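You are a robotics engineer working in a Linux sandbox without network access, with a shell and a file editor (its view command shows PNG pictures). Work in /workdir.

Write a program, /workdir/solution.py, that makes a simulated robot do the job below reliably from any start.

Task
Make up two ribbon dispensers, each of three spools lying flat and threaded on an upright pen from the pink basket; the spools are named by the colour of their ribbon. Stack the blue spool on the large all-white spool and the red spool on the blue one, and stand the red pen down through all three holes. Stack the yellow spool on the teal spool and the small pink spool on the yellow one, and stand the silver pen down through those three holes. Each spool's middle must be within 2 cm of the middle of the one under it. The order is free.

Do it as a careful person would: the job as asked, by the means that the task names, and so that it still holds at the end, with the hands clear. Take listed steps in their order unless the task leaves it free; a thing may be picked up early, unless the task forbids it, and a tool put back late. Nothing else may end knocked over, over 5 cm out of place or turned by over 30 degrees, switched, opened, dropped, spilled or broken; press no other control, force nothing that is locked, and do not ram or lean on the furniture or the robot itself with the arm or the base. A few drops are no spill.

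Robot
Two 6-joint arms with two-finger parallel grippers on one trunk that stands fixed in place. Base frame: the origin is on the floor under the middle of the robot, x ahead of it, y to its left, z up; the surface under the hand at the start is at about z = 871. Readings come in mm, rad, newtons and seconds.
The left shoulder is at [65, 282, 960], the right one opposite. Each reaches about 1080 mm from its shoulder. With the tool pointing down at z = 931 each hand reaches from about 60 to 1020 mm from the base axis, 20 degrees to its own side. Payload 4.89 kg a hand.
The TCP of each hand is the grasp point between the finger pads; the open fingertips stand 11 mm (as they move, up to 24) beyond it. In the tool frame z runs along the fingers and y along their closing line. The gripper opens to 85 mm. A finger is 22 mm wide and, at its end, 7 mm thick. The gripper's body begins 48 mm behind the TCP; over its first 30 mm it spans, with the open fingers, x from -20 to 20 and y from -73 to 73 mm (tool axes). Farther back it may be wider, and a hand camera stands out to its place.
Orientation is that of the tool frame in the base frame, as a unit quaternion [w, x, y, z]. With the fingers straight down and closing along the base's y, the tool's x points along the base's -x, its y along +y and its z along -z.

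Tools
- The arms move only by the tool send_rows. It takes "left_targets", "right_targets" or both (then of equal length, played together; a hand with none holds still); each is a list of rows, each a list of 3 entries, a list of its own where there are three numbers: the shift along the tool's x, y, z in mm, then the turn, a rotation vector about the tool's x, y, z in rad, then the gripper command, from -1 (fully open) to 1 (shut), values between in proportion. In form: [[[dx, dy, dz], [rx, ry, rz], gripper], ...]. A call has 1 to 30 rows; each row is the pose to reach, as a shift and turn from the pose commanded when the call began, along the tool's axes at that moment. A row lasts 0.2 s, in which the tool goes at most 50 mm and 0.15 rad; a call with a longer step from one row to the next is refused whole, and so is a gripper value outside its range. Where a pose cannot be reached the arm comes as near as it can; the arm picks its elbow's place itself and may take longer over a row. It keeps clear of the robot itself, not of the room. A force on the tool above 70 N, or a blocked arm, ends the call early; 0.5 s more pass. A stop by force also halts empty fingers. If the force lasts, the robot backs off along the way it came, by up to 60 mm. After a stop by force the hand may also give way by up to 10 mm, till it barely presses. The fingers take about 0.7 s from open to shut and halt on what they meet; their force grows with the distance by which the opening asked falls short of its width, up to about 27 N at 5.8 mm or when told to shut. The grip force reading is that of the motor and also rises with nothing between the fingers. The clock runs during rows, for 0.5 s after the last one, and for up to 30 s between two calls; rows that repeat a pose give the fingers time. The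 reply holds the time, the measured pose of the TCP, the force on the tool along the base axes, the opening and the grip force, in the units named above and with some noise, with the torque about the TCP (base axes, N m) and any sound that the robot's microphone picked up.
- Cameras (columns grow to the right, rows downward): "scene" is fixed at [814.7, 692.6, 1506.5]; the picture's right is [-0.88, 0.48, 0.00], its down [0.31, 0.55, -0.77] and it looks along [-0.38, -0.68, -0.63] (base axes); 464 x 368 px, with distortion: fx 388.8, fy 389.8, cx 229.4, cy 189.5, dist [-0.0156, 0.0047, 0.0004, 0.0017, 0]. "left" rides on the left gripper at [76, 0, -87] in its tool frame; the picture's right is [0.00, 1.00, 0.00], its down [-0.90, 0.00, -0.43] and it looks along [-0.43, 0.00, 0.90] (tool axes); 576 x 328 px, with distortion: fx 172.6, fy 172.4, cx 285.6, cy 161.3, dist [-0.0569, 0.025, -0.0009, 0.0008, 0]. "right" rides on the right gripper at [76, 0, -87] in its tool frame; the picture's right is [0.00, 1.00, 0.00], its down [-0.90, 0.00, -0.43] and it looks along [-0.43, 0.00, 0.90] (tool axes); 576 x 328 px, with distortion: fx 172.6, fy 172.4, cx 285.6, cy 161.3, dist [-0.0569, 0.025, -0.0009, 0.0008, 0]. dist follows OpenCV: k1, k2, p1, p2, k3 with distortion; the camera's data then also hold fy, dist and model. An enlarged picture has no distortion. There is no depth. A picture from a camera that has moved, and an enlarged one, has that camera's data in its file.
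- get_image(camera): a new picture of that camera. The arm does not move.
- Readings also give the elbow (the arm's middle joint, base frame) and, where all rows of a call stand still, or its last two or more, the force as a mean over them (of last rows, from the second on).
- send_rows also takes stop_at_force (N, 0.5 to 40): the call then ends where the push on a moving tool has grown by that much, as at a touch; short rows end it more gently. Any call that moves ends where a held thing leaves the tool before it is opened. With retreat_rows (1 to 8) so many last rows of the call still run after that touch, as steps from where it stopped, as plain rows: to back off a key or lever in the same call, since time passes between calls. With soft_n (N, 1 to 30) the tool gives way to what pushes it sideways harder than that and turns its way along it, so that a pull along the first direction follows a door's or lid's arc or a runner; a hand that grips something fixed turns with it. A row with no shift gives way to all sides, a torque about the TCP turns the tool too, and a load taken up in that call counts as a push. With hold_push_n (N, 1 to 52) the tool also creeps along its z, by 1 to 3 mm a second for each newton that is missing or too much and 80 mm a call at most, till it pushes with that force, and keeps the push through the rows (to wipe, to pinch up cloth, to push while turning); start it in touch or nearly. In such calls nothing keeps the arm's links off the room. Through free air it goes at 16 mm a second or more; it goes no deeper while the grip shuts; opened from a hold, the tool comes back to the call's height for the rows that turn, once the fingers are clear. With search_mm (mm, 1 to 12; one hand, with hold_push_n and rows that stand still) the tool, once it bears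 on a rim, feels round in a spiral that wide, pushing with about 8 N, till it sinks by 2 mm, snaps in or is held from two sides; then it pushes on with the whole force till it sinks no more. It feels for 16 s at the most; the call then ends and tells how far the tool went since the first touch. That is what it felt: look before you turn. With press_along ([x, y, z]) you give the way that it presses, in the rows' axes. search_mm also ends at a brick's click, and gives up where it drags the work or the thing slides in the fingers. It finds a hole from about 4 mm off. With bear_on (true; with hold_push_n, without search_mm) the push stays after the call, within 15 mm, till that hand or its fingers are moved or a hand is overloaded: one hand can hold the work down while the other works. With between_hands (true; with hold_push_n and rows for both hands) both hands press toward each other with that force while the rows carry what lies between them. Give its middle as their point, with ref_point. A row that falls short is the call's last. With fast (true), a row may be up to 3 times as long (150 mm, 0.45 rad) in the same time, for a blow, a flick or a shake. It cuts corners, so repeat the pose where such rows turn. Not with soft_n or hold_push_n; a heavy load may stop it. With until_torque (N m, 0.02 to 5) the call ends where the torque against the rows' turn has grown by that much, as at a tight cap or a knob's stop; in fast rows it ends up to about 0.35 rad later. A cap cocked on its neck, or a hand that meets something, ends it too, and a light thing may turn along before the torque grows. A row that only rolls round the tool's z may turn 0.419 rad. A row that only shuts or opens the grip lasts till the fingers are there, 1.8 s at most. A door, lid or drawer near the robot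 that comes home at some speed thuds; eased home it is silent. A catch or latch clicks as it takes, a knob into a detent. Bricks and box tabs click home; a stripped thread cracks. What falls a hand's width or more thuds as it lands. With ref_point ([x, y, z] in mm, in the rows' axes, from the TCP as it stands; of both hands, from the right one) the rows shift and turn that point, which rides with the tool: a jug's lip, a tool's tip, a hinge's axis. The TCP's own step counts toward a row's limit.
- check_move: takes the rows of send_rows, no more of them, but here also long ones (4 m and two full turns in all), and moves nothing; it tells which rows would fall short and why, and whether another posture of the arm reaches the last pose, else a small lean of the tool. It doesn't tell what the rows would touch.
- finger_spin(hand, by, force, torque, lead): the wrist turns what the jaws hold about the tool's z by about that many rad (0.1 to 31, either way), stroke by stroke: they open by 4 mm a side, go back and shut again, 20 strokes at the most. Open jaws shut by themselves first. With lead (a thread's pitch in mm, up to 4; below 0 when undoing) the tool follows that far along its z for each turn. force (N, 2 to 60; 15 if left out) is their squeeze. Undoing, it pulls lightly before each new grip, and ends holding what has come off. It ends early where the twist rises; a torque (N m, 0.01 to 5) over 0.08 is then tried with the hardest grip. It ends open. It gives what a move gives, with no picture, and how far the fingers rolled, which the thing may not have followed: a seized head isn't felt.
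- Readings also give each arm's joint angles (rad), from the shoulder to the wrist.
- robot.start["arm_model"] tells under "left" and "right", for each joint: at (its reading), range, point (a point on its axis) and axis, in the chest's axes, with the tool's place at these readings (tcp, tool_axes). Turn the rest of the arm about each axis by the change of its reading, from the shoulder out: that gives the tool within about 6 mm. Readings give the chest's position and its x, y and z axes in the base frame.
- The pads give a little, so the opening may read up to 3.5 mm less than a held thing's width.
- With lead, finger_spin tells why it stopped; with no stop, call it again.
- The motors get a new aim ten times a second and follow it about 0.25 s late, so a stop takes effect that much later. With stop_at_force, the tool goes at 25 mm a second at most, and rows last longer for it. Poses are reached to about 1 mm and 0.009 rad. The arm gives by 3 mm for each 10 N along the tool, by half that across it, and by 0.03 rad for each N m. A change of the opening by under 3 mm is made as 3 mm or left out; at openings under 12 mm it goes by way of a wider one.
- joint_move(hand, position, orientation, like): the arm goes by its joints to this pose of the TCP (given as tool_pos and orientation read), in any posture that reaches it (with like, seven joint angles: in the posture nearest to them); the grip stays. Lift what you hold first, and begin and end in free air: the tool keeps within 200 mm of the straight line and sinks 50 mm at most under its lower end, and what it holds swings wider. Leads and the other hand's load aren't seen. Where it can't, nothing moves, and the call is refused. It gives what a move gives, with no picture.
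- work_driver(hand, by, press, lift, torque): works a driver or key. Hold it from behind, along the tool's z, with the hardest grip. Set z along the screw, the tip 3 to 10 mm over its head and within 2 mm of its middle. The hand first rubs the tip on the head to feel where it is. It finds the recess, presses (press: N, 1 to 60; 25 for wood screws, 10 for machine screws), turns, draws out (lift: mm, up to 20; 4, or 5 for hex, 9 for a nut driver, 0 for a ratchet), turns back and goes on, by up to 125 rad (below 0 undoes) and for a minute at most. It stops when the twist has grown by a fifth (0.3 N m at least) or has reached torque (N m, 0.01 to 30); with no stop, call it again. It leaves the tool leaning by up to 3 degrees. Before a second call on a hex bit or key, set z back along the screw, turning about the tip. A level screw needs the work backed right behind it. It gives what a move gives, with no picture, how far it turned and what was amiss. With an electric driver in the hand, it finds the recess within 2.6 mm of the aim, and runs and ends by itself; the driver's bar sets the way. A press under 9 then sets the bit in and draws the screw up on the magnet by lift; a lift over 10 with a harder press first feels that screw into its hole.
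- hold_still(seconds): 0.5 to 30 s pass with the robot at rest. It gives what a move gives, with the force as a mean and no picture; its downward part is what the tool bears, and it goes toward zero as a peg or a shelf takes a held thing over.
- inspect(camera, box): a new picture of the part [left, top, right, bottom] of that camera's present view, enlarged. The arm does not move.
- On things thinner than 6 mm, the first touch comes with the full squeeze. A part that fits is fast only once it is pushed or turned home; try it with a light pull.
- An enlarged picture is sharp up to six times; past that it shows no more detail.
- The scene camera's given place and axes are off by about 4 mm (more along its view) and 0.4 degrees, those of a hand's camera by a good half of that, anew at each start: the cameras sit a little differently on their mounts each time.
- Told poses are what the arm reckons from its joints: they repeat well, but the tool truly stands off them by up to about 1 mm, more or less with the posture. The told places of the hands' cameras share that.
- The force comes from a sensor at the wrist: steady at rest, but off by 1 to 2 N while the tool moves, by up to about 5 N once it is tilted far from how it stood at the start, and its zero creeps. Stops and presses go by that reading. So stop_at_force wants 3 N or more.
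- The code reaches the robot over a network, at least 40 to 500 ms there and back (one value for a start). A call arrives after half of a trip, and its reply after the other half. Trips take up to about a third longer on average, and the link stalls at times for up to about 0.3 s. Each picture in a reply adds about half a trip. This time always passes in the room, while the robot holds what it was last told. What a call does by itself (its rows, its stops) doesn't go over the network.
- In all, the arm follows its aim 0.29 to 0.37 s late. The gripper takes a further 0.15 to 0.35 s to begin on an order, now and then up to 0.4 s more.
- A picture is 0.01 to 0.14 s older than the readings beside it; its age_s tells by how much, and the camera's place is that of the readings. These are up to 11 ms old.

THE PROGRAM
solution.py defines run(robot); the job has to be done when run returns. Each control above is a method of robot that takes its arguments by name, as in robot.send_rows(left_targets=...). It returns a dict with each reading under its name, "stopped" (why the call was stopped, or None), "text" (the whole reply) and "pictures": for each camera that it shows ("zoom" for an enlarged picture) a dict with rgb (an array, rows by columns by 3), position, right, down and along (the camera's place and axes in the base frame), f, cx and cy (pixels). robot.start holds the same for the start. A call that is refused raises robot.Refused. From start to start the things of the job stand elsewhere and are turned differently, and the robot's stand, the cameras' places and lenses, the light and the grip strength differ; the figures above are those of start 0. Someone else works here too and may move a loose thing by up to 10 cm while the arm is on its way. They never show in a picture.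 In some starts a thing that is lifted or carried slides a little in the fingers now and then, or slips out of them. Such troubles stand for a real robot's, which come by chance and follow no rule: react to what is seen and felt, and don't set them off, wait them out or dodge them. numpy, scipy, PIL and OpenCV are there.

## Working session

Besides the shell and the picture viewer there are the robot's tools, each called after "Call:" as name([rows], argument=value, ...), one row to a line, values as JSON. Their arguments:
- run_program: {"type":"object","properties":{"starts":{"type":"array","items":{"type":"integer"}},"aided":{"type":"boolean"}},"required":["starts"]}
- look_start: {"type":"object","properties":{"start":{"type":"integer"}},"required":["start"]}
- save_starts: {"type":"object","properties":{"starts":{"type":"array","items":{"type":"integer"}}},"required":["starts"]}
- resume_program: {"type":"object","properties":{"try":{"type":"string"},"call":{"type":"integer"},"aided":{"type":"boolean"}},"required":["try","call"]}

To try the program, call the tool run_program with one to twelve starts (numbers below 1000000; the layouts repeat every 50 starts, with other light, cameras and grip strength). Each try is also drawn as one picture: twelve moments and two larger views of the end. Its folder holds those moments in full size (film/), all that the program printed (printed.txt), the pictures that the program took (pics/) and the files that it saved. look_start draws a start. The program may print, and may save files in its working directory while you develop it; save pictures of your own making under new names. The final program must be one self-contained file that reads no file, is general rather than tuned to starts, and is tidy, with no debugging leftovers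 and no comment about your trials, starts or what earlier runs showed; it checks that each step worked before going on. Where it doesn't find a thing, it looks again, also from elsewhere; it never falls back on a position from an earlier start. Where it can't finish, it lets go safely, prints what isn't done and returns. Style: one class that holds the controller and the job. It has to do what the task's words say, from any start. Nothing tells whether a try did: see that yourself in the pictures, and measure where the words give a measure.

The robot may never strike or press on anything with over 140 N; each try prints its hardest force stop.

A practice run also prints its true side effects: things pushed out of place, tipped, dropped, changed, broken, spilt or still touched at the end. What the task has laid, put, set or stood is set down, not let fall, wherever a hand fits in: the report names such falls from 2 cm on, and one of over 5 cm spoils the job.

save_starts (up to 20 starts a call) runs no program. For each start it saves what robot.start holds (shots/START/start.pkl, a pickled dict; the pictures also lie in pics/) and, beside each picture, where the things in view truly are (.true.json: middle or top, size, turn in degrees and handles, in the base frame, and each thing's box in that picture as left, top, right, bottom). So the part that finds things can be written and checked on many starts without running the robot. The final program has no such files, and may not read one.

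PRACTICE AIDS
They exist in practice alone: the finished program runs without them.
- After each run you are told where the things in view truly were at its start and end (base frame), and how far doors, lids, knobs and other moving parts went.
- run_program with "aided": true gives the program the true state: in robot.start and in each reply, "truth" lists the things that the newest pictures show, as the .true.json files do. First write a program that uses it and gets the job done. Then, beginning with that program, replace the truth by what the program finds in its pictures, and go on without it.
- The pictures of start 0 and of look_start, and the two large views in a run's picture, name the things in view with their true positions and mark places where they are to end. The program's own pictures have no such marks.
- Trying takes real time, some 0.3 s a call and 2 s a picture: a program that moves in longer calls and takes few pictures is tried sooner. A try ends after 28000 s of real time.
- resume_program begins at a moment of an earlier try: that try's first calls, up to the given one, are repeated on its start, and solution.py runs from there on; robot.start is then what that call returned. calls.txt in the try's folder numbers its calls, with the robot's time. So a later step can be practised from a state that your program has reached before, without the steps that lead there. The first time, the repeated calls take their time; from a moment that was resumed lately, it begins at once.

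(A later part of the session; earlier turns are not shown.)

View /workdir/tmp/m_scene.png

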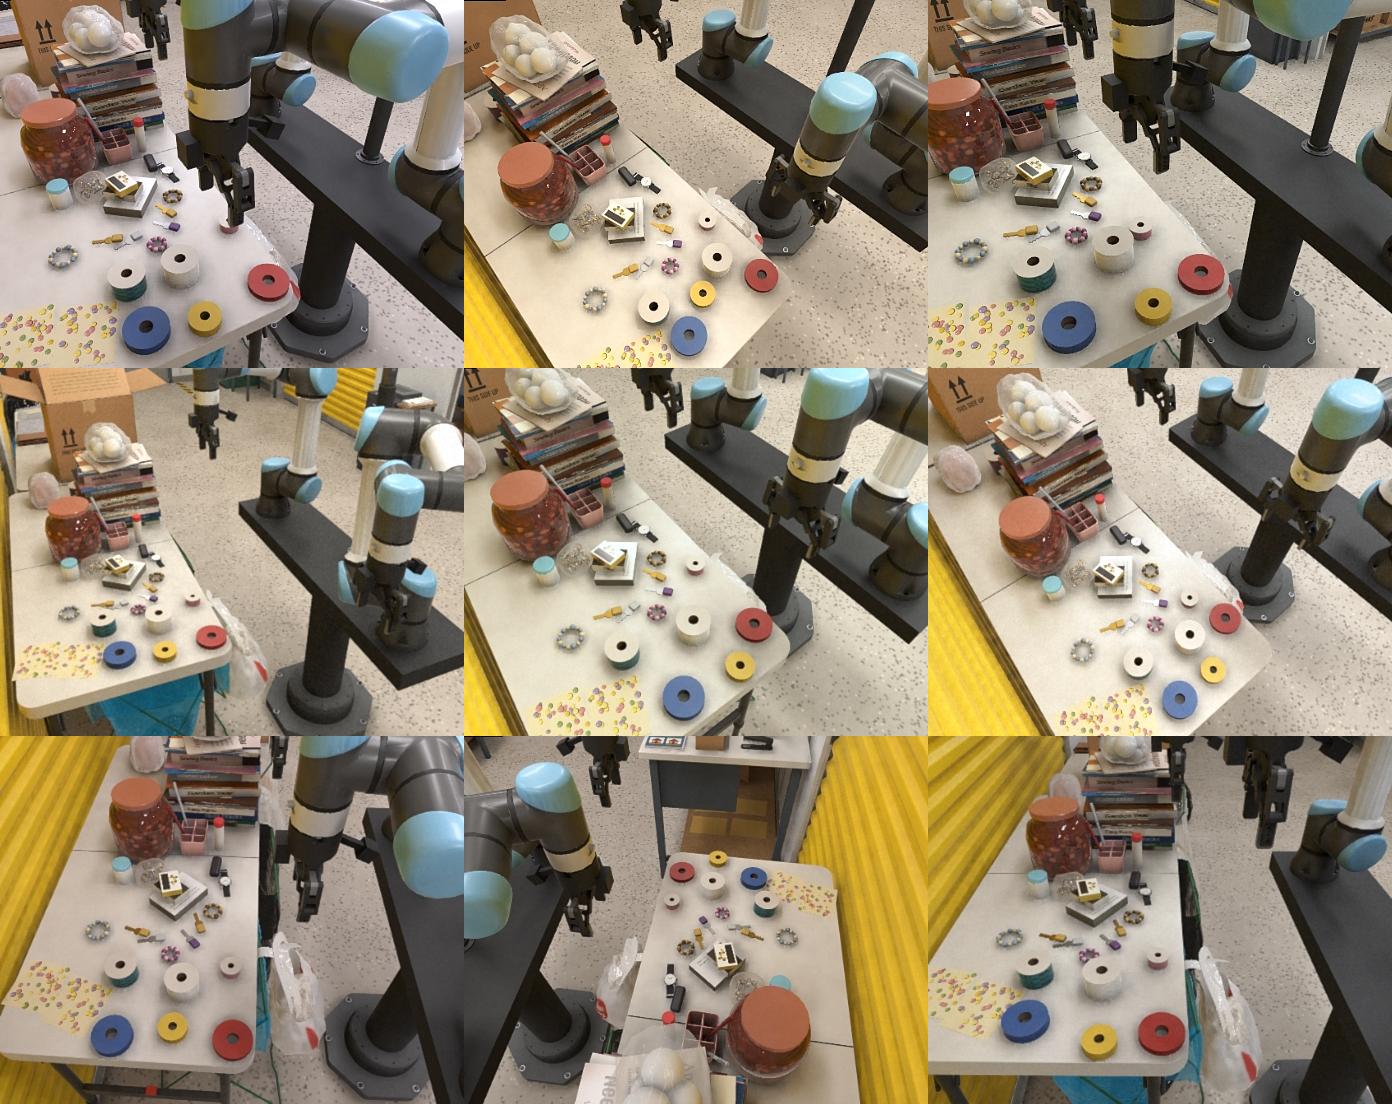

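View /workdir/tmp/m_left.png

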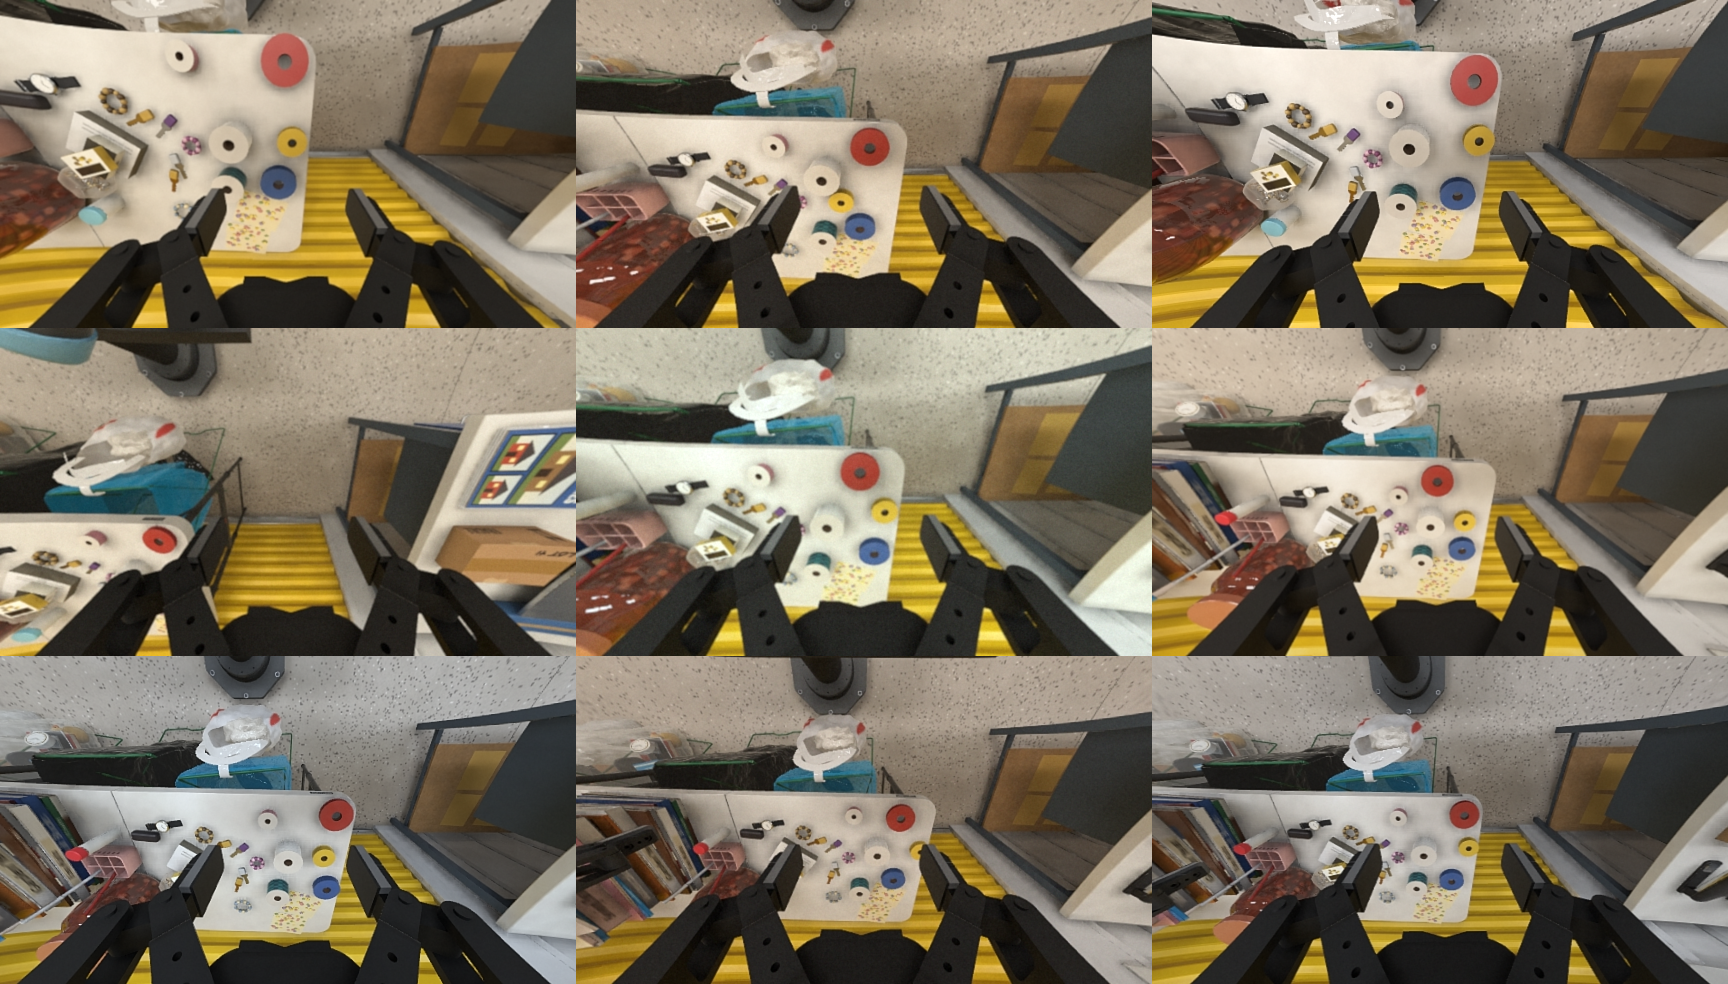

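View /workdir/tmp/m_right.png

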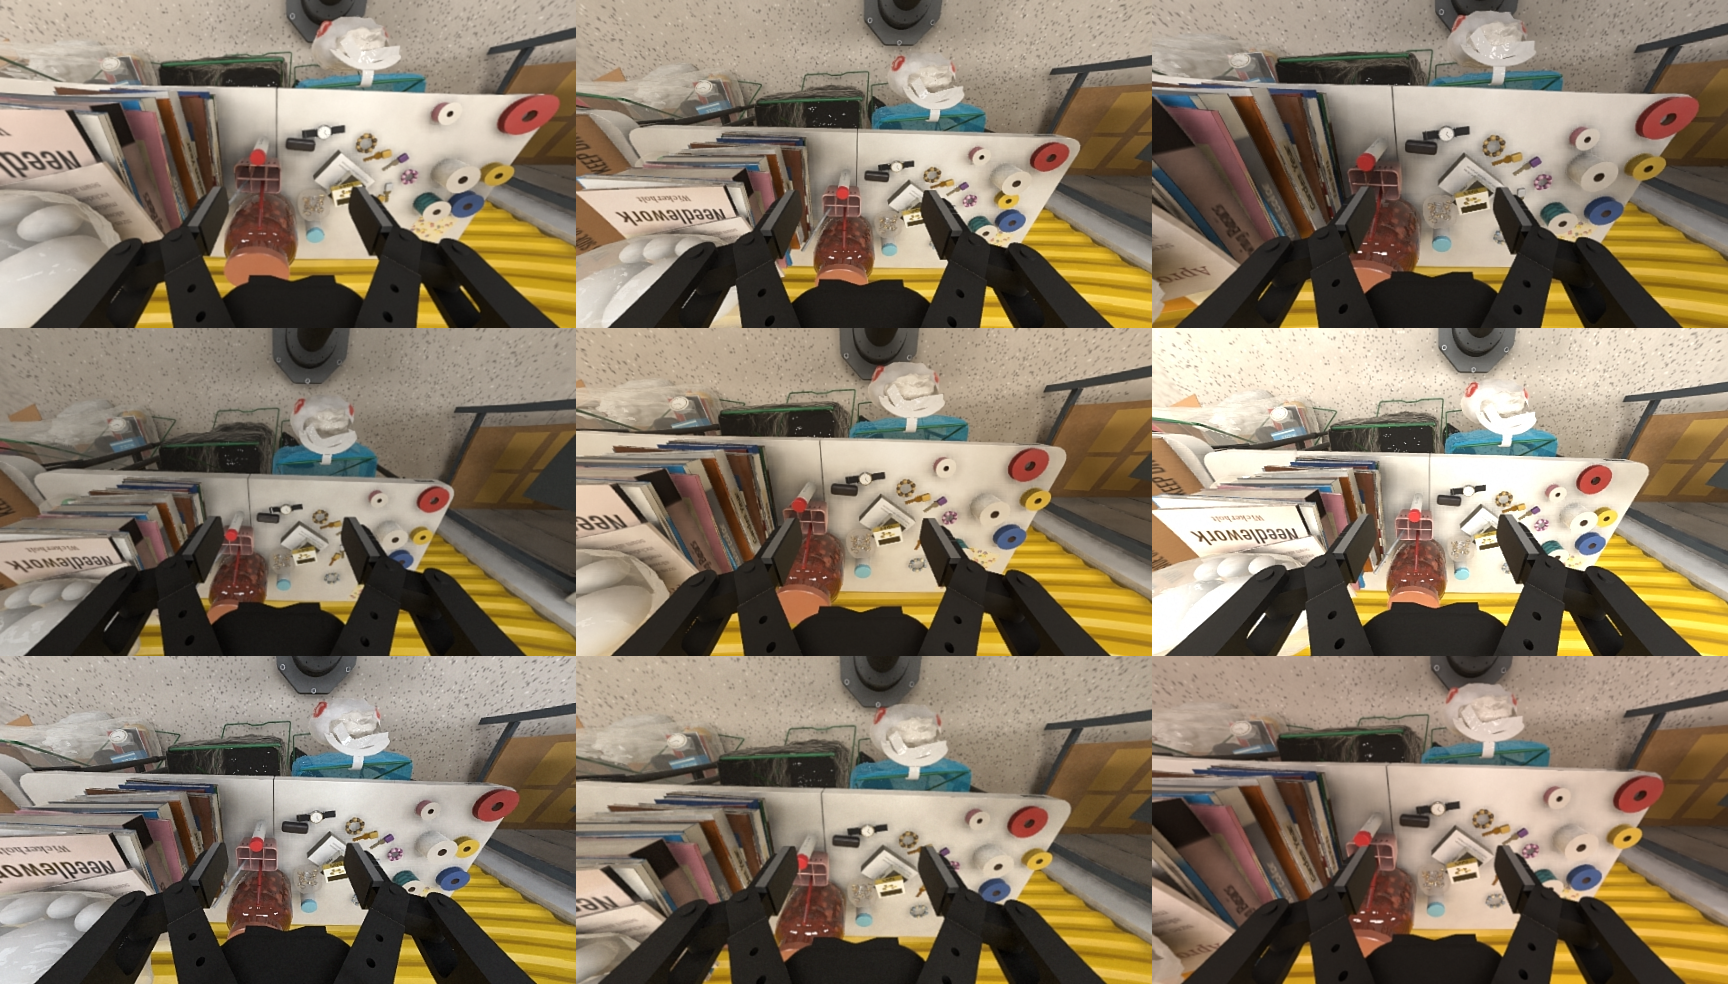

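```bash
cd /workdir; cat > tmp/tab2.py <<'E'
import json,pickle,glob,numpy as np
names={(48,24):'pink',(62,20):'yel',(72,45):'teal',(76,50):'white',(84,14):'red',(84,20):'blue'}
allth={}
for s in range(30):
    d=pickle.load(open(f'shots/{s}/start.pkl','rb'))
    th={}
    for c in ('scene','left','right'):
        for t in json.load(open(f'shots/{s}/pics/000_{c}.true.json'))['things']:
            th[(t['name'],tuple(t['centre']))]=t
    pens=[t for t in th.values() if t['name']=='pen']
    p=[t for t in pens if t['size'][2]==150]
    off=np.array(p[0]['centre'])-[682,-282,947] if p else None
    sp={names.get((t['size'][0],t['size'][2]),str(t['size'])):np.array(t['centre']) for t in th.values() if t['name']=='ribbon spool'}
    print(s,off,[(t['centre'],t['tilt'],t['yaw']) for t in pens])
    print('      ',' '.join(f'{n}{v[:2].astype(int)}' for n,v in sorted(sp.items())))
    if off is not None:
      for t in th.values():
        if t['name'] not in('pen','ribbon spool'): allth.setdefault((t['name'],tuple(t['size'])),set()).add((tuple(np.array(t['centre'])-off),t['yaw']))
    R={n:k[0]/2 for k,n in names.items()}
    g=sorted((round(np.linalg.norm(sp[a][:2]-sp[b][:2])-R[a]-R[b]),a,b) for a in sp for b in sp if a<b)
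    print('      ',g[:4])
for k,v in allth.items(): print(k,[(tuple(int(x) for x in a),b) for a,b in v])
E
python3 tmp/tab2.py
```

```text
0 [0. 0. 0.] [([681.0, -346.0, 952.0], 28, -98.0), ([682.0, -282.0, 947.0], 20, -91.0)]
       blue[760 290] pink[502 127] red[511 305] teal[757 180] white[653 199] yel[659 320]
       [(32, 'blue', 'teal'), (32, 'blue', 'yel'), (32, 'teal', 'white'), (52, 'white', 'yel')]
1 [100.   0.   0.] [([781.0, -346.0, 952.0], 28, -98.0), ([782.0, -282.0, 947.0], 20, -91.0)]
       blue[851 258] pink[613  80] red[620 280] teal[870 160] white[679 179] yel[761 212]
       [(19, 'white', 'yel'), (22, 'blue', 'teal'), (28, 'blue', 'yel'), (37, 'red', 'white')]
2 [  0. -50.   0.] [([681.0, -396.0, 952.0], 28, -98.0), ([682.0, -332.0, 947.0], 20, -91.0)]
       blue[760 240] pink[554 106] red[515 258] teal[770 110] white[630 140] yel[625 276]
       [(21, 'pink', 'white'), (38, 'red', 'yel'), (52, 'blue', 'teal'), (67, 'blue', 'yel')]
3 [100.   0.   0.] [([781.0, -346.0, 952.0], 28, -98.0), ([782.0, -282.0, 947.0], 20, -91.0)]
       blue[860 268] pink[609 124] red[615 295] teal[877 142] white[730 190] yel[748 304]
       [(45, 'blue', 'yel'), (46, 'white', 'yel'), (49, 'blue', 'teal'), (60, 'red', 'yel')]
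4 [ 0. 50.  0.] [([681.0, -296.0, 952.0], 28, -98.0), ([682.0, -232.0, 947.0], 20, -91.0)]
       blue[740 351] pink[516 101] red[513 314] teal[785 196] white[630 240] yel[608 371]
       [(38, 'red', 'yel'), (58, 'red', 'white'), (61, 'blue', 'yel'), (64, 'white', 'yel')]
5 [100.   0.   0.] [([781.0, -346.0, 952.0], 28, -98.0), ([782.0, -282.0, 947.0], 20, -91.0)]
       blue[845 285] pink[653 107] red[615 208] teal[870 160] white[730 190] yel[737 286]
       [(27, 'white', 'yel'), (35, 'blue', 'yel'), (36, 'red', 'white'), (42, 'pink', 'red')]
6 [100.  50.   0.] [([781.0, -296.0, 952.0], 28, -98.0), ([782.0, -232.0, 947.0], 20, -91.0)]
       blue[864 360] pink[625 190] red[616 359] teal[870 210] white[730 240] yel[741 339]
       [(31, 'white', 'yel'), (52, 'blue', 'yel'), (54, 'pink', 'white'), (54, 'red', 'yel')]
7 [50. 50.  0.] [([731.0, -296.0, 952.0], 28, -98.0), ([732.0, -232.0, 947.0], 20, -91.0)]
       blue[810 304] pink[563 172] red[575 307] teal[846 187] white[680 240] yel[688 379]
       [(44, 'blue', 'teal'), (45, 'red', 'white'), (61, 'red', 'yel'), (65, 'blue', 'white')]
8 [ 50. -50.   0.] [([731.0, -396.0, 952.0], 28, -98.0), ([732.0, -332.0, 947.0], 20, -91.0)]
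       blue[814 228] pink[570  71] red[567 257] teal[820 110] white[680 140] yel[675 276]
       [(37, 'red', 'yel'), (40, 'blue', 'teal'), (67, 'white', 'yel'), (68, 'pink', 'white')]
9 [50. 50.  0.] [([731.0, -296.0, 952.0], 28, -98.0), ([732.0, -232.0, 947.0], 20, -91.0)]
       blue[810 340] pink[564 131] red[570 330] teal[807 218] white[686 266] yel[715 370]
       [(27, 'blue', 'yel'), (39, 'white', 'yel'), (44, 'blue', 'teal'), (52, 'red', 'white')]
10 [100.   0.   0.] [([781.0, -346.0, 952.0], 28, -98.0), ([782.0, -282.0, 947.0], 20, -91.0)]
       blue[860 290] pink[628  91] red[630 304] teal[889 151] white[754 200] yel[741 319]
       [(39, 'red', 'yel'), (49, 'blue', 'yel'), (51, 'white', 'yel'), (59, 'blue', 'white')]
11 [50.  0.  0.] [([731.0, -346.0, 952.0], 28, -98.0), ([732.0, -282.0, 947.0], 20, -91.0)]
       blue[810 290] pink[587  67] red[570 280] teal[820 160] white[667 204] yel[705 330]
       [(39, 'blue', 'yel'), (43, 'red', 'white'), (52, 'blue', 'teal'), (63, 'white', 'yel')]
12 [50.  0.  0.] [([731.0, -346.0, 952.0], 28, -98.0), ([732.0, -282.0, 947.0], 20, -91.0)]
       blue[806 282] pink[600 155] red[570 280] teal[840 146] white[680 190] yel[665 290]
       [(23, 'red', 'yel'), (25, 'pink', 'white'), (32, 'white', 'yel'), (62, 'blue', 'teal')]
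13 [50.  0.  0.] [([731.0, -346.0, 952.0], 28, -98.0), ([732.0, -282.0, 947.0], 20, -91.0)]
       blue[817 284] pink[548 121] red[595 325] teal[820 160] white[674 218] yel[718 320]
       [(32, 'blue', 'yel'), (42, 'white', 'yel'), (46, 'blue', 'teal'), (50, 'red', 'yel')]
14 [100.   0.   0.] [([781.0, -346.0, 952.0], 28, -98.0), ([782.0, -282.0, 947.0], 20, -91.0)]
       blue[848 321] pink[652 140] red[660 302] teal[870 160] white[730 190] yel[756 276]
       [(21, 'white', 'yel'), (26, 'red', 'yel'), (29, 'blue', 'yel'), (31, 'pink', 'white')]
15 [50.  0.  0.] [([731.0, -346.0, 952.0], 28, -98.0), ([732.0, -282.0, 947.0], 20, -91.0)]
       blue[820 322] pink[543 112] red[594 301] teal[841 140] white[711 194] yel[703 331]
       [(40, 'red', 'yel'), (44, 'blue', 'yel'), (67, 'teal', 'white'), (68, 'white', 'yel')]
16 [0. 0. 0.] [([681.0, -346.0, 952.0], 28, -98.0), ([682.0, -282.0, 947.0], 20, -91.0)]
       blue[741 312] pink[522 102] red[514 321] teal[770 160] white[630 190] yel[622 300]
       [(37, 'red', 'yel'), (41, 'white', 'yel'), (47, 'blue', 'yel'), (69, 'teal', 'white')]
17 [100.  50.   0.] [([781.0, -296.0, 952.0], 28, -98.0), ([782.0, -232.0, 947.0], 20, -91.0)]
       blue[840 323] pink[582 161] red[639 347] teal[870 210] white[730 240] yel[740 350]
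       [(28, 'red', 'yel'), (31, 'blue', 'yel'), (39, 'blue', 'teal'), (41, 'white', 'yel')]
18 [ 0. 50.  0.] [([681.0, -296.0, 952.0], 28, -98.0), ([682.0, -232.0, 947.0], 20, -91.0)]
       blue[773 332] pink[531 124] red[516 359] teal[796 201] white[647 243] yel[638 334]
       [(22, 'white', 'yel'), (52, 'red', 'yel'), (55, 'blue', 'teal'), (62, 'blue', 'yel')]
19 [0. 0. 0.] [([681.0, -346.0, 952.0], 28, -98.0), ([682.0, -282.0, 947.0], 20, -91.0)]
       blue[760 290] pink[534 127] red[520 280] teal[795 133] white[644 192] yel[639 323]
       [(52, 'blue', 'yel'), (54, 'red', 'yel'), (62, 'white', 'yel'), (66, 'pink', 'white')]
20 [50.  0.  0.] [([731.0, -346.0, 952.0], 28, -98.0), ([732.0, -282.0, 947.0], 20, -91.0)]
       blue[805 313] pink[541 173] red[589 326] teal[820 160] white[690 205] yel[690 300]
       [(26, 'white', 'yel'), (31, 'red', 'yel'), (43, 'blue', 'yel'), (64, 'teal', 'white')]
21 [100.   0.   0.] [([781.0, -346.0, 952.0], 28, -98.0), ([782.0, -282.0, 947.0], 20, -91.0)]
       blue[860 290] pink[617  98] red[616 324] teal[870 160] white[730 190] yel[761 296]
       [(26, 'blue', 'yel'), (41, 'white', 'yel'), (52, 'blue', 'teal'), (69, 'teal', 'white')]
22 [50.  0.  0.] [([731.0, -346.0, 952.0], 28, -98.0), ([732.0, -282.0, 947.0], 20, -91.0)]
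       blue[797 267] pink[559  83] red[574 240] teal[820 160] white[680 190] yel[682 307]
       [(31, 'blue', 'teal'), (37, 'red', 'white'), (48, 'white', 'yel'), (49, 'blue', 'yel')]
23 [0. 0. 0.] [([681.0, -346.0, 952.0], 28, -98.0), ([682.0, -282.0, 947.0], 20, -91.0)]
       blue[760 290] pink[522 175] red[523 302] teal[770 160] white[647 200] yel[641 310]
       [(41, 'white', 'yel'), (45, 'red', 'yel'), (48, 'blue', 'yel'), (52, 'blue', 'teal')]
24 [50. 50.  0.] [([731.0, -296.0, 952.0], 28, -98.0), ([732.0, -232.0, 947.0], 20, -91.0)]
       blue[803 310] pink[599 158] red[594 369] teal[820 210] white[680 240] yel[694 330]
       [(22, 'white', 'yel'), (23, 'blue', 'teal'), (34, 'red', 'yel'), (38, 'blue', 'yel')]
25 [50.  0.  0.] [([731.0, -346.0, 952.0], 28, -98.0), ([732.0, -282.0, 947.0], 20, -91.0)]
       blue[810 290] pink[587  68] red[576 207] teal[850 136] white[680 190] yel[706 334]
       [(25, 'red', 'white'), (40, 'blue', 'yel'), (73, 'pink', 'red'), (77, 'white', 'yel')]
26 [100.  50.   0.] [([781.0, -296.0, 952.0], 28, -98.0), ([782.0, -232.0, 947.0], 20, -91.0)]
       blue[878 367] pink[590 158] red[619 315] teal[866 197] white[730 240] yel[769 346]
       [(38, 'blue', 'yel'), (44, 'white', 'yel'), (54, 'red', 'white'), (69, 'teal', 'white')]
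27 [100.  50.   0.] [([781.0, -296.0, 952.0], 28, -98.0), ([782.0, -232.0, 947.0], 20, -91.0)]
       blue[860 340] pink[634  92] red[627 280] teal[915 196] white[730 240] yel[754 373]
       [(30, 'red', 'white'), (38, 'blue', 'yel'), (66, 'white', 'yel'), (76, 'blue', 'teal')]
28 [  0. -50.   0.] [([681.0, -396.0, 952.0], 28, -98.0), ([682.0, -332.0, 947.0], 20, -91.0)]
       blue[760 240] pink[505 110] red[520 230] teal[759  82] white[644 155] yel[629 279]
       [(47, 'red', 'yel'), (55, 'pink', 'red'), (56, 'white', 'yel'), (62, 'teal', 'white')]
29 [50.  0.  0.] [([731.0, -346.0, 952.0], 28, -98.0), ([732.0, -282.0, 947.0], 20, -91.0)]
       blue[786 320] pink[592 105] red[564 305] teal[820 160] white[709 202] yel[690 300]
       [(25, 'blue', 'yel'), (31, 'white', 'yel'), (45, 'teal', 'white'), (53, 'red', 'yel')]
('glue stick cap', (29.0, 29.0, 16.0)) [((572, -280, 967), -90.0)]
('glue stick', (27.0, 27.0, 88.0)) [((572, -280, 915), -90.0)]
('pattern packet', (200.0, 150.0, 5.0)) [((610, -492, 1111), -76.0)]
('bag of foam balls', (276.0, 150.0, 98.0)) [((600, -513, 1162), -90.0)]
('lipstick case', (70.0, 28.0, 22.0)) [((578, -193, 882), -96.0)]
('button jar lid', (132.0, 132.0, 16.0)) [((788, -285, 1050), -90.0)]
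('magazine', (190.0, 250.0, 6.0)) [((591, -517, 1105), -88.0)]
('magazine', (205.0, 260.0, 7.0)) [((591, -519, 1099), -94.0)]
('key', (68.0, 22.0, 11.0)) [((611, 2, 876), -70.0), ((629, 52, 876), -50.0), ((723, 58, 876), 10.0)]
('magazine', (215.0, 260.0, 8.0)) [((591, -527, 1091), -94.0)]
('wristwatch', (100.0, 34.0, 12.0)) [((548, -139, 877), -82.0)]
('clasp box', (70.0, 50.0, 18.0)) [((686, -80, 928), -75.0), ((687, -80, 928), -75.0)]
('pin box', (80.0, 55.0, 22.0)) [((685, -78, 908), -40.0), ((684, -78, 908), -40.0)]
('wired bead ring', (60.0, 53.0, 16.0)) [((576, -35, 877), -90.0)]
('wired bead ring', (54.0, 47.0, 16.0)) [((669, 101, 877), -70.0)]
('magazine', (210.0, 260.0, 6.0)) [((595, -507, 1048), -94.0)]
('pink pen basket', (105.0, 75.0, 58.0)) [((645, -290, 900), -92.0)]
('card tin', (125.0, 95.0, 26.0)) [((669, -78, 884), -128.0), ((668, -78, 884), -128.0)]
```

```bash
cd /workdir; cat > solution.py <<'E'
import numpy as np, pickle, time
from scipy.spatial.transform import Rotation as Rot
def pose(r,h):
    q=r[h+'_orientation']
    return np.array(r[h+'_tool_pos'],float),Rot.from_quat([q[1],q[2],q[3],q[0]]).as_matrix()
def down(yaw=0,pitch=0):
    return Rot.from_euler('z',yaw,degrees=True).as_matrix()@Rot.from_euler('y',pitch,degrees=True).as_matrix()@np.diag([-1,1,-1.])
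def run(robot):
    st={'r':robot.start}
    def mv(h,p,R,g=-1):
        p0,R0=pose(st['r'],h)
        d=R0.T@(np.array(p)-p0); w=Rot.from_matrix(R0.T@R).as_rotvec()
        n=int(max(np.linalg.norm(d)/40,np.linalg.norm(w)/0.14))+1
        rows=[[list(d*(i+1)/n),list(w*(i+1)/n),g] for i in range(n)]
        t=time.time()
        r=robot.send_rows(**{h+'_targets':rows}); st['r']=r
        print(time.time()-t, r['text'], list(r['pictures']), [k for k in r])
        return r
    print(robot.start.get('truth'))
    out=[]
    def ins(c,box):
        t=time.time()
        r=robot.inspect(camera=c,box=box)
        print(time.time()-t,r['text'],{k:{a:(b if a!='rgb' else b.shape) for a,b in p.items()} for k,p in r['pictures'].items()})
        out.append(r)
    ins('scene',[10,80,170,200])
    ins('scene',[100,200,300,368])
    mv('left',[640,230,1050],down())
    t=time.time();r=robot.get_image(camera='left');print(time.time()-t,r['text']);out.append(r)
    ins('left',[190,10,390,200])
    ins('left',[230,40,330,140])
    mv('right',[620,-290,1120],down())
    r=robot.get_image(camera='right');out.append(r)
    ins('right',[200,40,380,260])
    mv('right',[660,-220,1100],down(-90))
    r=robot.get_image(camera='right');out.append(r)
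    ins('right',[170,100,400,300])
    mv('right',[660,-170,1080],down(-90,-35))
    r=robot.get_image(camera='right');out.append(r)
    ins('right',[170,20,400,240])
    pickle.dump(out,open('out.pkl','wb'))
E
```

```text
(no output)
```

Call:
run_program(starts=[0], aided=true)

```text
start 0: the program ran to its end; ended at 11 s after 15 calls; force stops 0; side effects: none; picture: runs/003_start0/film.png
truly, at the start (base frame, mm): ribbon spool middle [760.0, 290.0, 881.0], turned -90.0 degrees; ribbon spool middle [653.0, 199.0, 896.0], turned -153.0 degrees; ribbon spool middle [511.0, 305.0, 878.0], turned -136.0 degrees; ribbon spool middle [659.0, 320.0, 881.0], turned 121.0 degrees; ribbon spool middle [757.0, 180.0, 894.0], turned 88.0 degrees; ribbon spool middle [502.0, 127.0, 883.0], turned 163.0 degrees; pen middle [681.0, -346.0, 952.0], turned -98.0 degrees; pen middle [682.0, -282.0, 947.0], turned -91.0 degrees; glue stick cap middle [572.0, -280.0, 967.0], turned -90.0 degrees; glue stick middle [572.0, -280.0, 915.0], turned -90.0 degrees; pattern packet middle [610.0, -492.0, 1111.0], turned -76.0 degrees; bag of foam balls middle [600.0, -513.0, 1162.0], turned -90.0 degrees; lipstick case middle [578.0, -193.0, 882.0], turned -96.0 degrees; button jar lid middle [788.0, -285.0, 1050.0], turned -90.0 degrees; magazine middle [591.0, -517.0, 1105.0], turned -88.0 degrees; magazine middle [591.0, -519.0, 1099.0], turned -94.0 degrees
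truly, at the end (base frame, mm): ribbon spool middle [760.0, 290.0, 881.0], turned -90.0 degrees; ribbon spool middle [653.0, 199.0, 896.0], turned -153.0 degrees; ribbon spool middle [511.0, 305.0, 878.0], turned -136.0 degrees; ribbon spool middle [659.0, 320.0, 881.0], turned 121.0 degrees; ribbon spool middle [757.0, 180.0, 894.0], turned 88.0 degrees; ribbon spool middle [502.0, 127.0, 883.0], turned 163.0 degrees; pen middle [681.0, -346.0, 952.0], turned -98.0 degrees; pen middle [682.0, -282.0, 947.0], turned -91.0 degrees; button jar lid middle [788.0, -285.0, 1050.0], turned -90.0 degrees; clasp box middle [686.0, -80.0, 928.0], turned -75.0 degrees; glue stick cap middle [572.0, -280.0, 967.0], turned -90.0 degrees; pin box middle [684.0, -78.0, 908.0], turned -40.0 degrees; bag of clasps middle [749.0, -151.0, 896.0], turned -90.0 degrees; lipstick case middle [578.0, -193.0, 882.0], turned -96.0 degrees; card tin middle [668.0, -78.0, 884.0], turned -128.0 degrees; glue stick middle [572.0, -280.0, 915.0], turned -90.0 degrees
he tool's z of: [1.222, -4.712]
chest position: [-0.1, -0.0, 959.9]
chest axes: [[1.0, 0.0, 0.0001], [0.0, 1.0, 0.0], [-0.0001, 0.0, 1.0]] [] ['stopped', 'text', 'time_s', 'left_tool_pos', 'left_orientation', 'left_ft_force', 'left_ft_torque', 'left_grip_width', 'left_gripper_force', 'left_joint angles', 'left_elbow', 'right_tool_pos', 'right_orientation', 'right_ft_force', 'right_ft_torque', 'right_grip_width', 'right_gripper_force', 'right_joint angles', 'right_elbow', "right joints allow a turn about the tool's z of", 'chest position', 'chest axes', 'truth', 'pictures']
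1.384626865386963 1.58 times; it has an f, cx and cy of its own {'zoom': {'position': array([ 661.1, -145. , 1186.7]), 'right': array([ 1.0e+00, -3.1e-03,  2.0e-04]), 'down': array([-0.0029, -0.9027,  0.4302]), 'along': array([-0.0012, -0.4302, -0.9027]), 'f': 272.2, 'cx': 289.4, 'cy': 99.1, 'age_s': 0.104, 'rgb': (326, 576, 3)}}
2.761270523071289 time_s: 10.4
left_tool_pos: [640.0, 230.3, 1050.1]
left_orientation: [0.0, -0.001, 1.0, 0.0]
left_ft_force: [0.1, 0.6, -0.4]
left_ft_torque: [-0.07, 0.03, 0.0]
left_grip_width: 85.2
left_gripper_force: 0.1
left_joint angles: [0.094, 0.265, 0.0, 1.506, 1.772, 1.571, 0.098]
left_elbow: [169.9, 402.9, 1369.9]
right_tool_pos: [660.6, -169.7, 1080.4]
right_orientation: [0.215, 0.674, 0.675, -0.209]
right_ft_force: [0.4, 1.0, -0.9]
right_ft_torque: [-0.14, -0.01, -0.06]
right_grip_width: 85.2
right_gripper_force: 0.1
right_joint angles: [0.387, 0.525, 0.0, 1.107, 1.382, 2.133, 2.028]
right_elbow: [254.8, -333.0, 1328.1]
right joints allow a turn about the tool's z of: [1.047, -5.061]
chest position: [-0.1, -0.0, 959.9]
chest axes: [[1.0, 0.0001, 0.0], [-0.0001, 1.0, 0.0001], [0.0, -0.0001, 1.0]] [] ['stopped', 'text', 'time_s', 'left_tool_pos', 'left_orientation', 'left_ft_force', 'left_ft_torque', 'left_grip_width', 'left_gripper_force', 'left_joint angles', 'left_elbow', 'right_tool_pos', 'right_orientation', 'right_ft_force', 'right_ft_torque', 'right_grip_width', 'right_gripper_force', 'right_joint angles', 'right_elbow', "right joints allow a turn about the tool's z of", 'chest position', 'chest axes', 'truth', 'pictures']
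2.3011462688446045 1.44 times; it has an f, cx and cy of its own {'zoom': {'position': array([ 660.7,  -58.9, 1108.8]), 'right': array([1.    , 0.003 , 0.0077]), 'down': array([-0.0053, -0.4937,  0.8697]), 'along': array([ 0.0063, -0.8697, -0.4936]), 'f': 247.8, 'cx': 289.2, 'cy': 209.5, 'age_s': 0.114, 'rgb': (326, 576, 3)}}
```

```bash
cd /workdir; ls -R runs/003_start0; cat runs/003_start0/calls.txt | cut -c1-200; cat runs/003_start0/printed.txt | cut -c1-400 | head -60; cat > tmp/mont.py <<'E'
import sys
from PIL import Image, ImageDraw
def mont(files,out,cols=3,scale=1):
    ims=[Image.open(f).convert('RGB') for f in files]
    ims=[m.resize((int(m.width*scale),int(m.height*scale)),Image.LANCZOS) for m in ims]
    w=max(m.width for m in ims);h=max(m.height for m in ims)
    M=Image.new('RGB',(w*cols,h*((len(ims)+cols-1)//cols)))
    for i,m in enumerate(ims):
        M.paste(m,(i%cols*w,i//cols*h)); ImageDraw.Draw(M).text((i%cols*w+2,i//cols*h+2),'/'.join(files[i].split('/')[-3:]),fill=(255,0,255))
    M.save(out)
if __name__=='__main__':
    mont(sys.argv[4:],sys.argv[1],int(sys.argv[2]),float(sys.argv[3]))
E
python3 tmp/mont.py tmp/a.png 3 1 runs/003_start0/pics/*.png
```

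```text
runs/003_start0:
calls.txt
film
film.png
out.pkl
pics
printed.txt
solution.py

runs/003_start0/film:
00_0s.png
01_0s.png
02_0s.png
03_8s.png
04_8s.png
05_8s.png
06_8s.png
07_8s.png
08_8s.png
09_11s.png
10_11s.png
11_11s.png

runs/003_start0/pics:
000_left.json
000_left.png
000_right.json
000_right.png
000_scene.json
000_scene.png
001_zoom.json
001_zoom.png
002_zoom.json
002_zoom.png
004_left.json
004_left.png
005_zoom.json
005_zoom.png
006_zoom.json
006_zoom.png
008_right.json
008_right.png
009_zoom.json
009_zoom.png
012_right.json
012_right.png
013_zoom.json
013_zoom.png
015_right.json
015_right.png
016_zoom.json
016_zoom.png
1 0.2 s inspect
2 0.4 s inspect
3 2.2 s send_rows
4 2.4 s get_image
5 2.6 s inspect
6 2.9 s inspect
7 4.5 s send_rows
8 4.7 s get_image
9 4.9 s inspect
10 8.1 s send_rows
11 8.3 s get_image
12 8.5 s inspect
13 10.4 s send_rows
14 10.5 s get_image
15 10.7 s inspect
[{'name': 'ribbon spool', 'centre': [760.0, 290.0, 881.0], 'size': [84.0, 80.0, 20.0], 'yaw': -90.0, 'tilt': 0, 'foot_top_z': [871.0, 891.0]}, {'name': 'ribbon spool', 'centre': [653.0, 199.0, 896.0], 'size': [76.0, 72.0, 50.0], 'yaw': -153.0, 'tilt': 0, 'foot_top_z': [871.0, 921.0]}, {'name': 'ribbon spool', 'centre': [511.0, 305.0, 878.0], 'size': [84.0, 80.0, 14.0], 'yaw': -136.0, 'tilt': 0, 'f
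1.8665344715118408 2.87 times; it has an f, cx and cy of its own {'zoom': {'position': array([ 814.7,  692.6, 1506.5]), 'right': array([-0.8751,  0.484 ,  0.    ]), 'down': array([ 0.3059,  0.5531, -0.7749]), 'along': array([-0.375 , -0.6781, -0.6321]), 'f': 1114.4, 'cx': 634.4, 'cy': 329.6, 'age_s': 0.111, 'rgb': (374, 464, 3)}}
1.109173059463501 2.22 times; it has an f, cx and cy of its own {'zoom': {'position': array([ 814.7,  692.6, 1506.5]), 'right': array([-0.8751,  0.484 ,  0.    ]), 'down': array([ 0.3059,  0.5531, -0.7749]), 'along': array([-0.375 , -0.6781, -0.6321]), 'f': 862.6, 'cx': 298.1, 'cy': -23.3, 'age_s': 0.107, 'rgb': (374, 464, 3)}}
2.243917465209961 time_s: 2.2
left_tool_pos: [639.9, 230.3, 1050.1]
left_orientation: [0.0, -0.001, 1.0, 0.001]
left_ft_force: [0.3, -0.1, -0.1]
left_ft_torque: [0.01, 0.06, 0.03]
left_grip_width: 85.2
left_gripper_force: 0.0
left_joint angles: [0.096, 0.265, 0.0, 1.506, 1.772, 1.573, 0.098]
left_elbow: [170.1, 402.1, 1370.0]
right_tool_pos: [513.3, -226.0, 1179.1]
right_orientation: [0.0, 0.0, 1.0, -0.001]
right_ft_force: [-0.3, -0.2, 0.1]
right_ft_torque: [0.02, -0.06, 0.0]
right_grip_width: 85.2
right_gripper_force: 0.1
right_joint angles: [0.129, -0.038, 0.0, 1.515, 1.478, 1.573, 0.129]
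right_elbow: [43.0, -415.1, 1384.9]
left joints allow a turn about the tool's z of: [3.142, -2.967]
chest position: [0.0, -0.0, 959.9]
chest axes: [[1.0, -0.0001, 0.0], [0.0001, 1.0, 0.0], [0.0, 0.0, 1.0]] [] ['stopped', 'text', 'time_s', 'left_tool_pos', 'left_orientation', 'left_ft_force', 'left_ft_torque', 'left_grip_width', 'left_gripper_force', 'left_joint angles', 'left_elbow', 'right_tool_pos', 'right_orientation', 'right_ft_force', 'right_ft_torque', 'right_grip_width', 'right_gripper_force', 'right_joint angles', 'right_
1.4509763717651367 taken
1.314995527267456 1.67 times; it has an f, cx and cy of its own {'zoom': {'position': array([ 564.3,  230.2, 1136.7]), 'right': array([-1.8e-03,  1.0e+00, -6.0e-04]), 'down': array([0.9017, 0.0019, 0.4324]), 'along': array([ 4.323e-01,  3.000e-04, -9.017e-01]), 'f': 287.6, 'cx': 280.9, 'cy': 260.4, 'age_s': 0.115, 'rgb': (326, 576, 3)}}
0.9487564563751221 3.16 times; it has an f, cx and cy of its own {'zoom': {'position': array([ 564.3,  230.2, 1136.7]), 'right': array([-1.8e-03,  1.0e+00, -6.0e-04]), 'down': array([0.9017, 0.0018, 0.4323]), 'along': array([ 4.323e-01,  2.000e-04, -9.017e-01]), 'f': 546.2, 'cx': 306.5, 'cy': 393.8, 'age_s': 0.122, 'rgb': (326, 576, 3)}}
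1.8183872699737549 time_s: 4.5
left_tool_pos: [639.9, 230.3, 1050.1]
left_orientation: [0.001, -0.001, 1.0, 0.0]
left_ft_force: [0.0, 0.2, 0.2]
left_ft_torque: [-0.03, 0.0, 0.0]
left_grip_width: 85.2
left_gripper_force: 0.1
left_joint angles: [0.094, 0.265, 0.0, 1.508, 1.773, 1.571, 0.098]
left_elbow: [170.1, 402.1, 1370.0]
right_tool_pos: [619.8, -289.7, 1120.6]
right_orientation: [-0.001, 0.0, 1.0, 0.0]
right_ft_force: [-0.3, 0.3, 0.2]
right_ft_torque: [-0.06, -0.09, 0.01]
right_grip_width: 85.2
right_gripper_force: 0.1
right_joint angles: [-0.007, 0.161, 0.0, 1.454, 1.613, 1.571, -0.007]
right_elbow: [128.1, -412.9, 1380.2]
right joints allow a turn about the tool's z of: [2.967, -2.967]
chest position: [-0.1, -0.0, 959.9]
chest axes: [[1.0, 0.0, 0.0001], [0.0, 1.0, -0.0001], [-0.0001, 0.0001, 1.0]] [] ['stopped', 'text', 'time_s', 'left_tool_pos', 'left_orientation', 'left_ft_force', 'left_ft_torque', 'left_grip_width', 'left_gripper_force', 'left_joint angles', 'left_elbow', 'right_tool_pos', 'right_orientation', 'right_ft_force', 'right_ft_torque', 'right_grip_width', 'right_gripper_force', 'right_joint angles', 
1.2680022716522217 1.44 times; it has an f, cx and cy of its own {'zoom': {'position': array([ 544.9, -290.6, 1207.3]), 'right': array([ 5.0e-04,  1.0e+00, -1.7e-03]), 'down': array([9.019e-01, 3.000e-04, 4.318e-01]), 'along': array([ 0.4318, -0.0018, -0.9019]), 'f': 248.6, 'cx': 281.6, 'cy': 179.8, 'age_s': 0.096, 'rgb': (326, 576, 3)}}
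3.6185526847839355 time_s: 8.1
left_tool_pos: [639.9, 230.2, 1050.1]
left_orientation: [0.0, -0.001, 1.0, 0.0]
left_ft_force: [0.1, 0.3, -0.8]
left_ft_torque: [-0.04, -0.01, 0.03]
left_grip_width: 85.2
left_gripper_force: 0.0
left_joint angles: [0.094, 0.265, 0.0, 1.506, 1.772, 1.571, 0.098]
left_elbow: [170.1, 402.1, 1370.0]
right_tool_pos: [660.1, -220.0, 1099.5]
right_orientation: [-0.001, 0.708, 0.706, 0.0]
right_ft_force: [-0.3, -0.4, -0.3]
right_ft_torque: [0.04, -0.03, 0.0]
```

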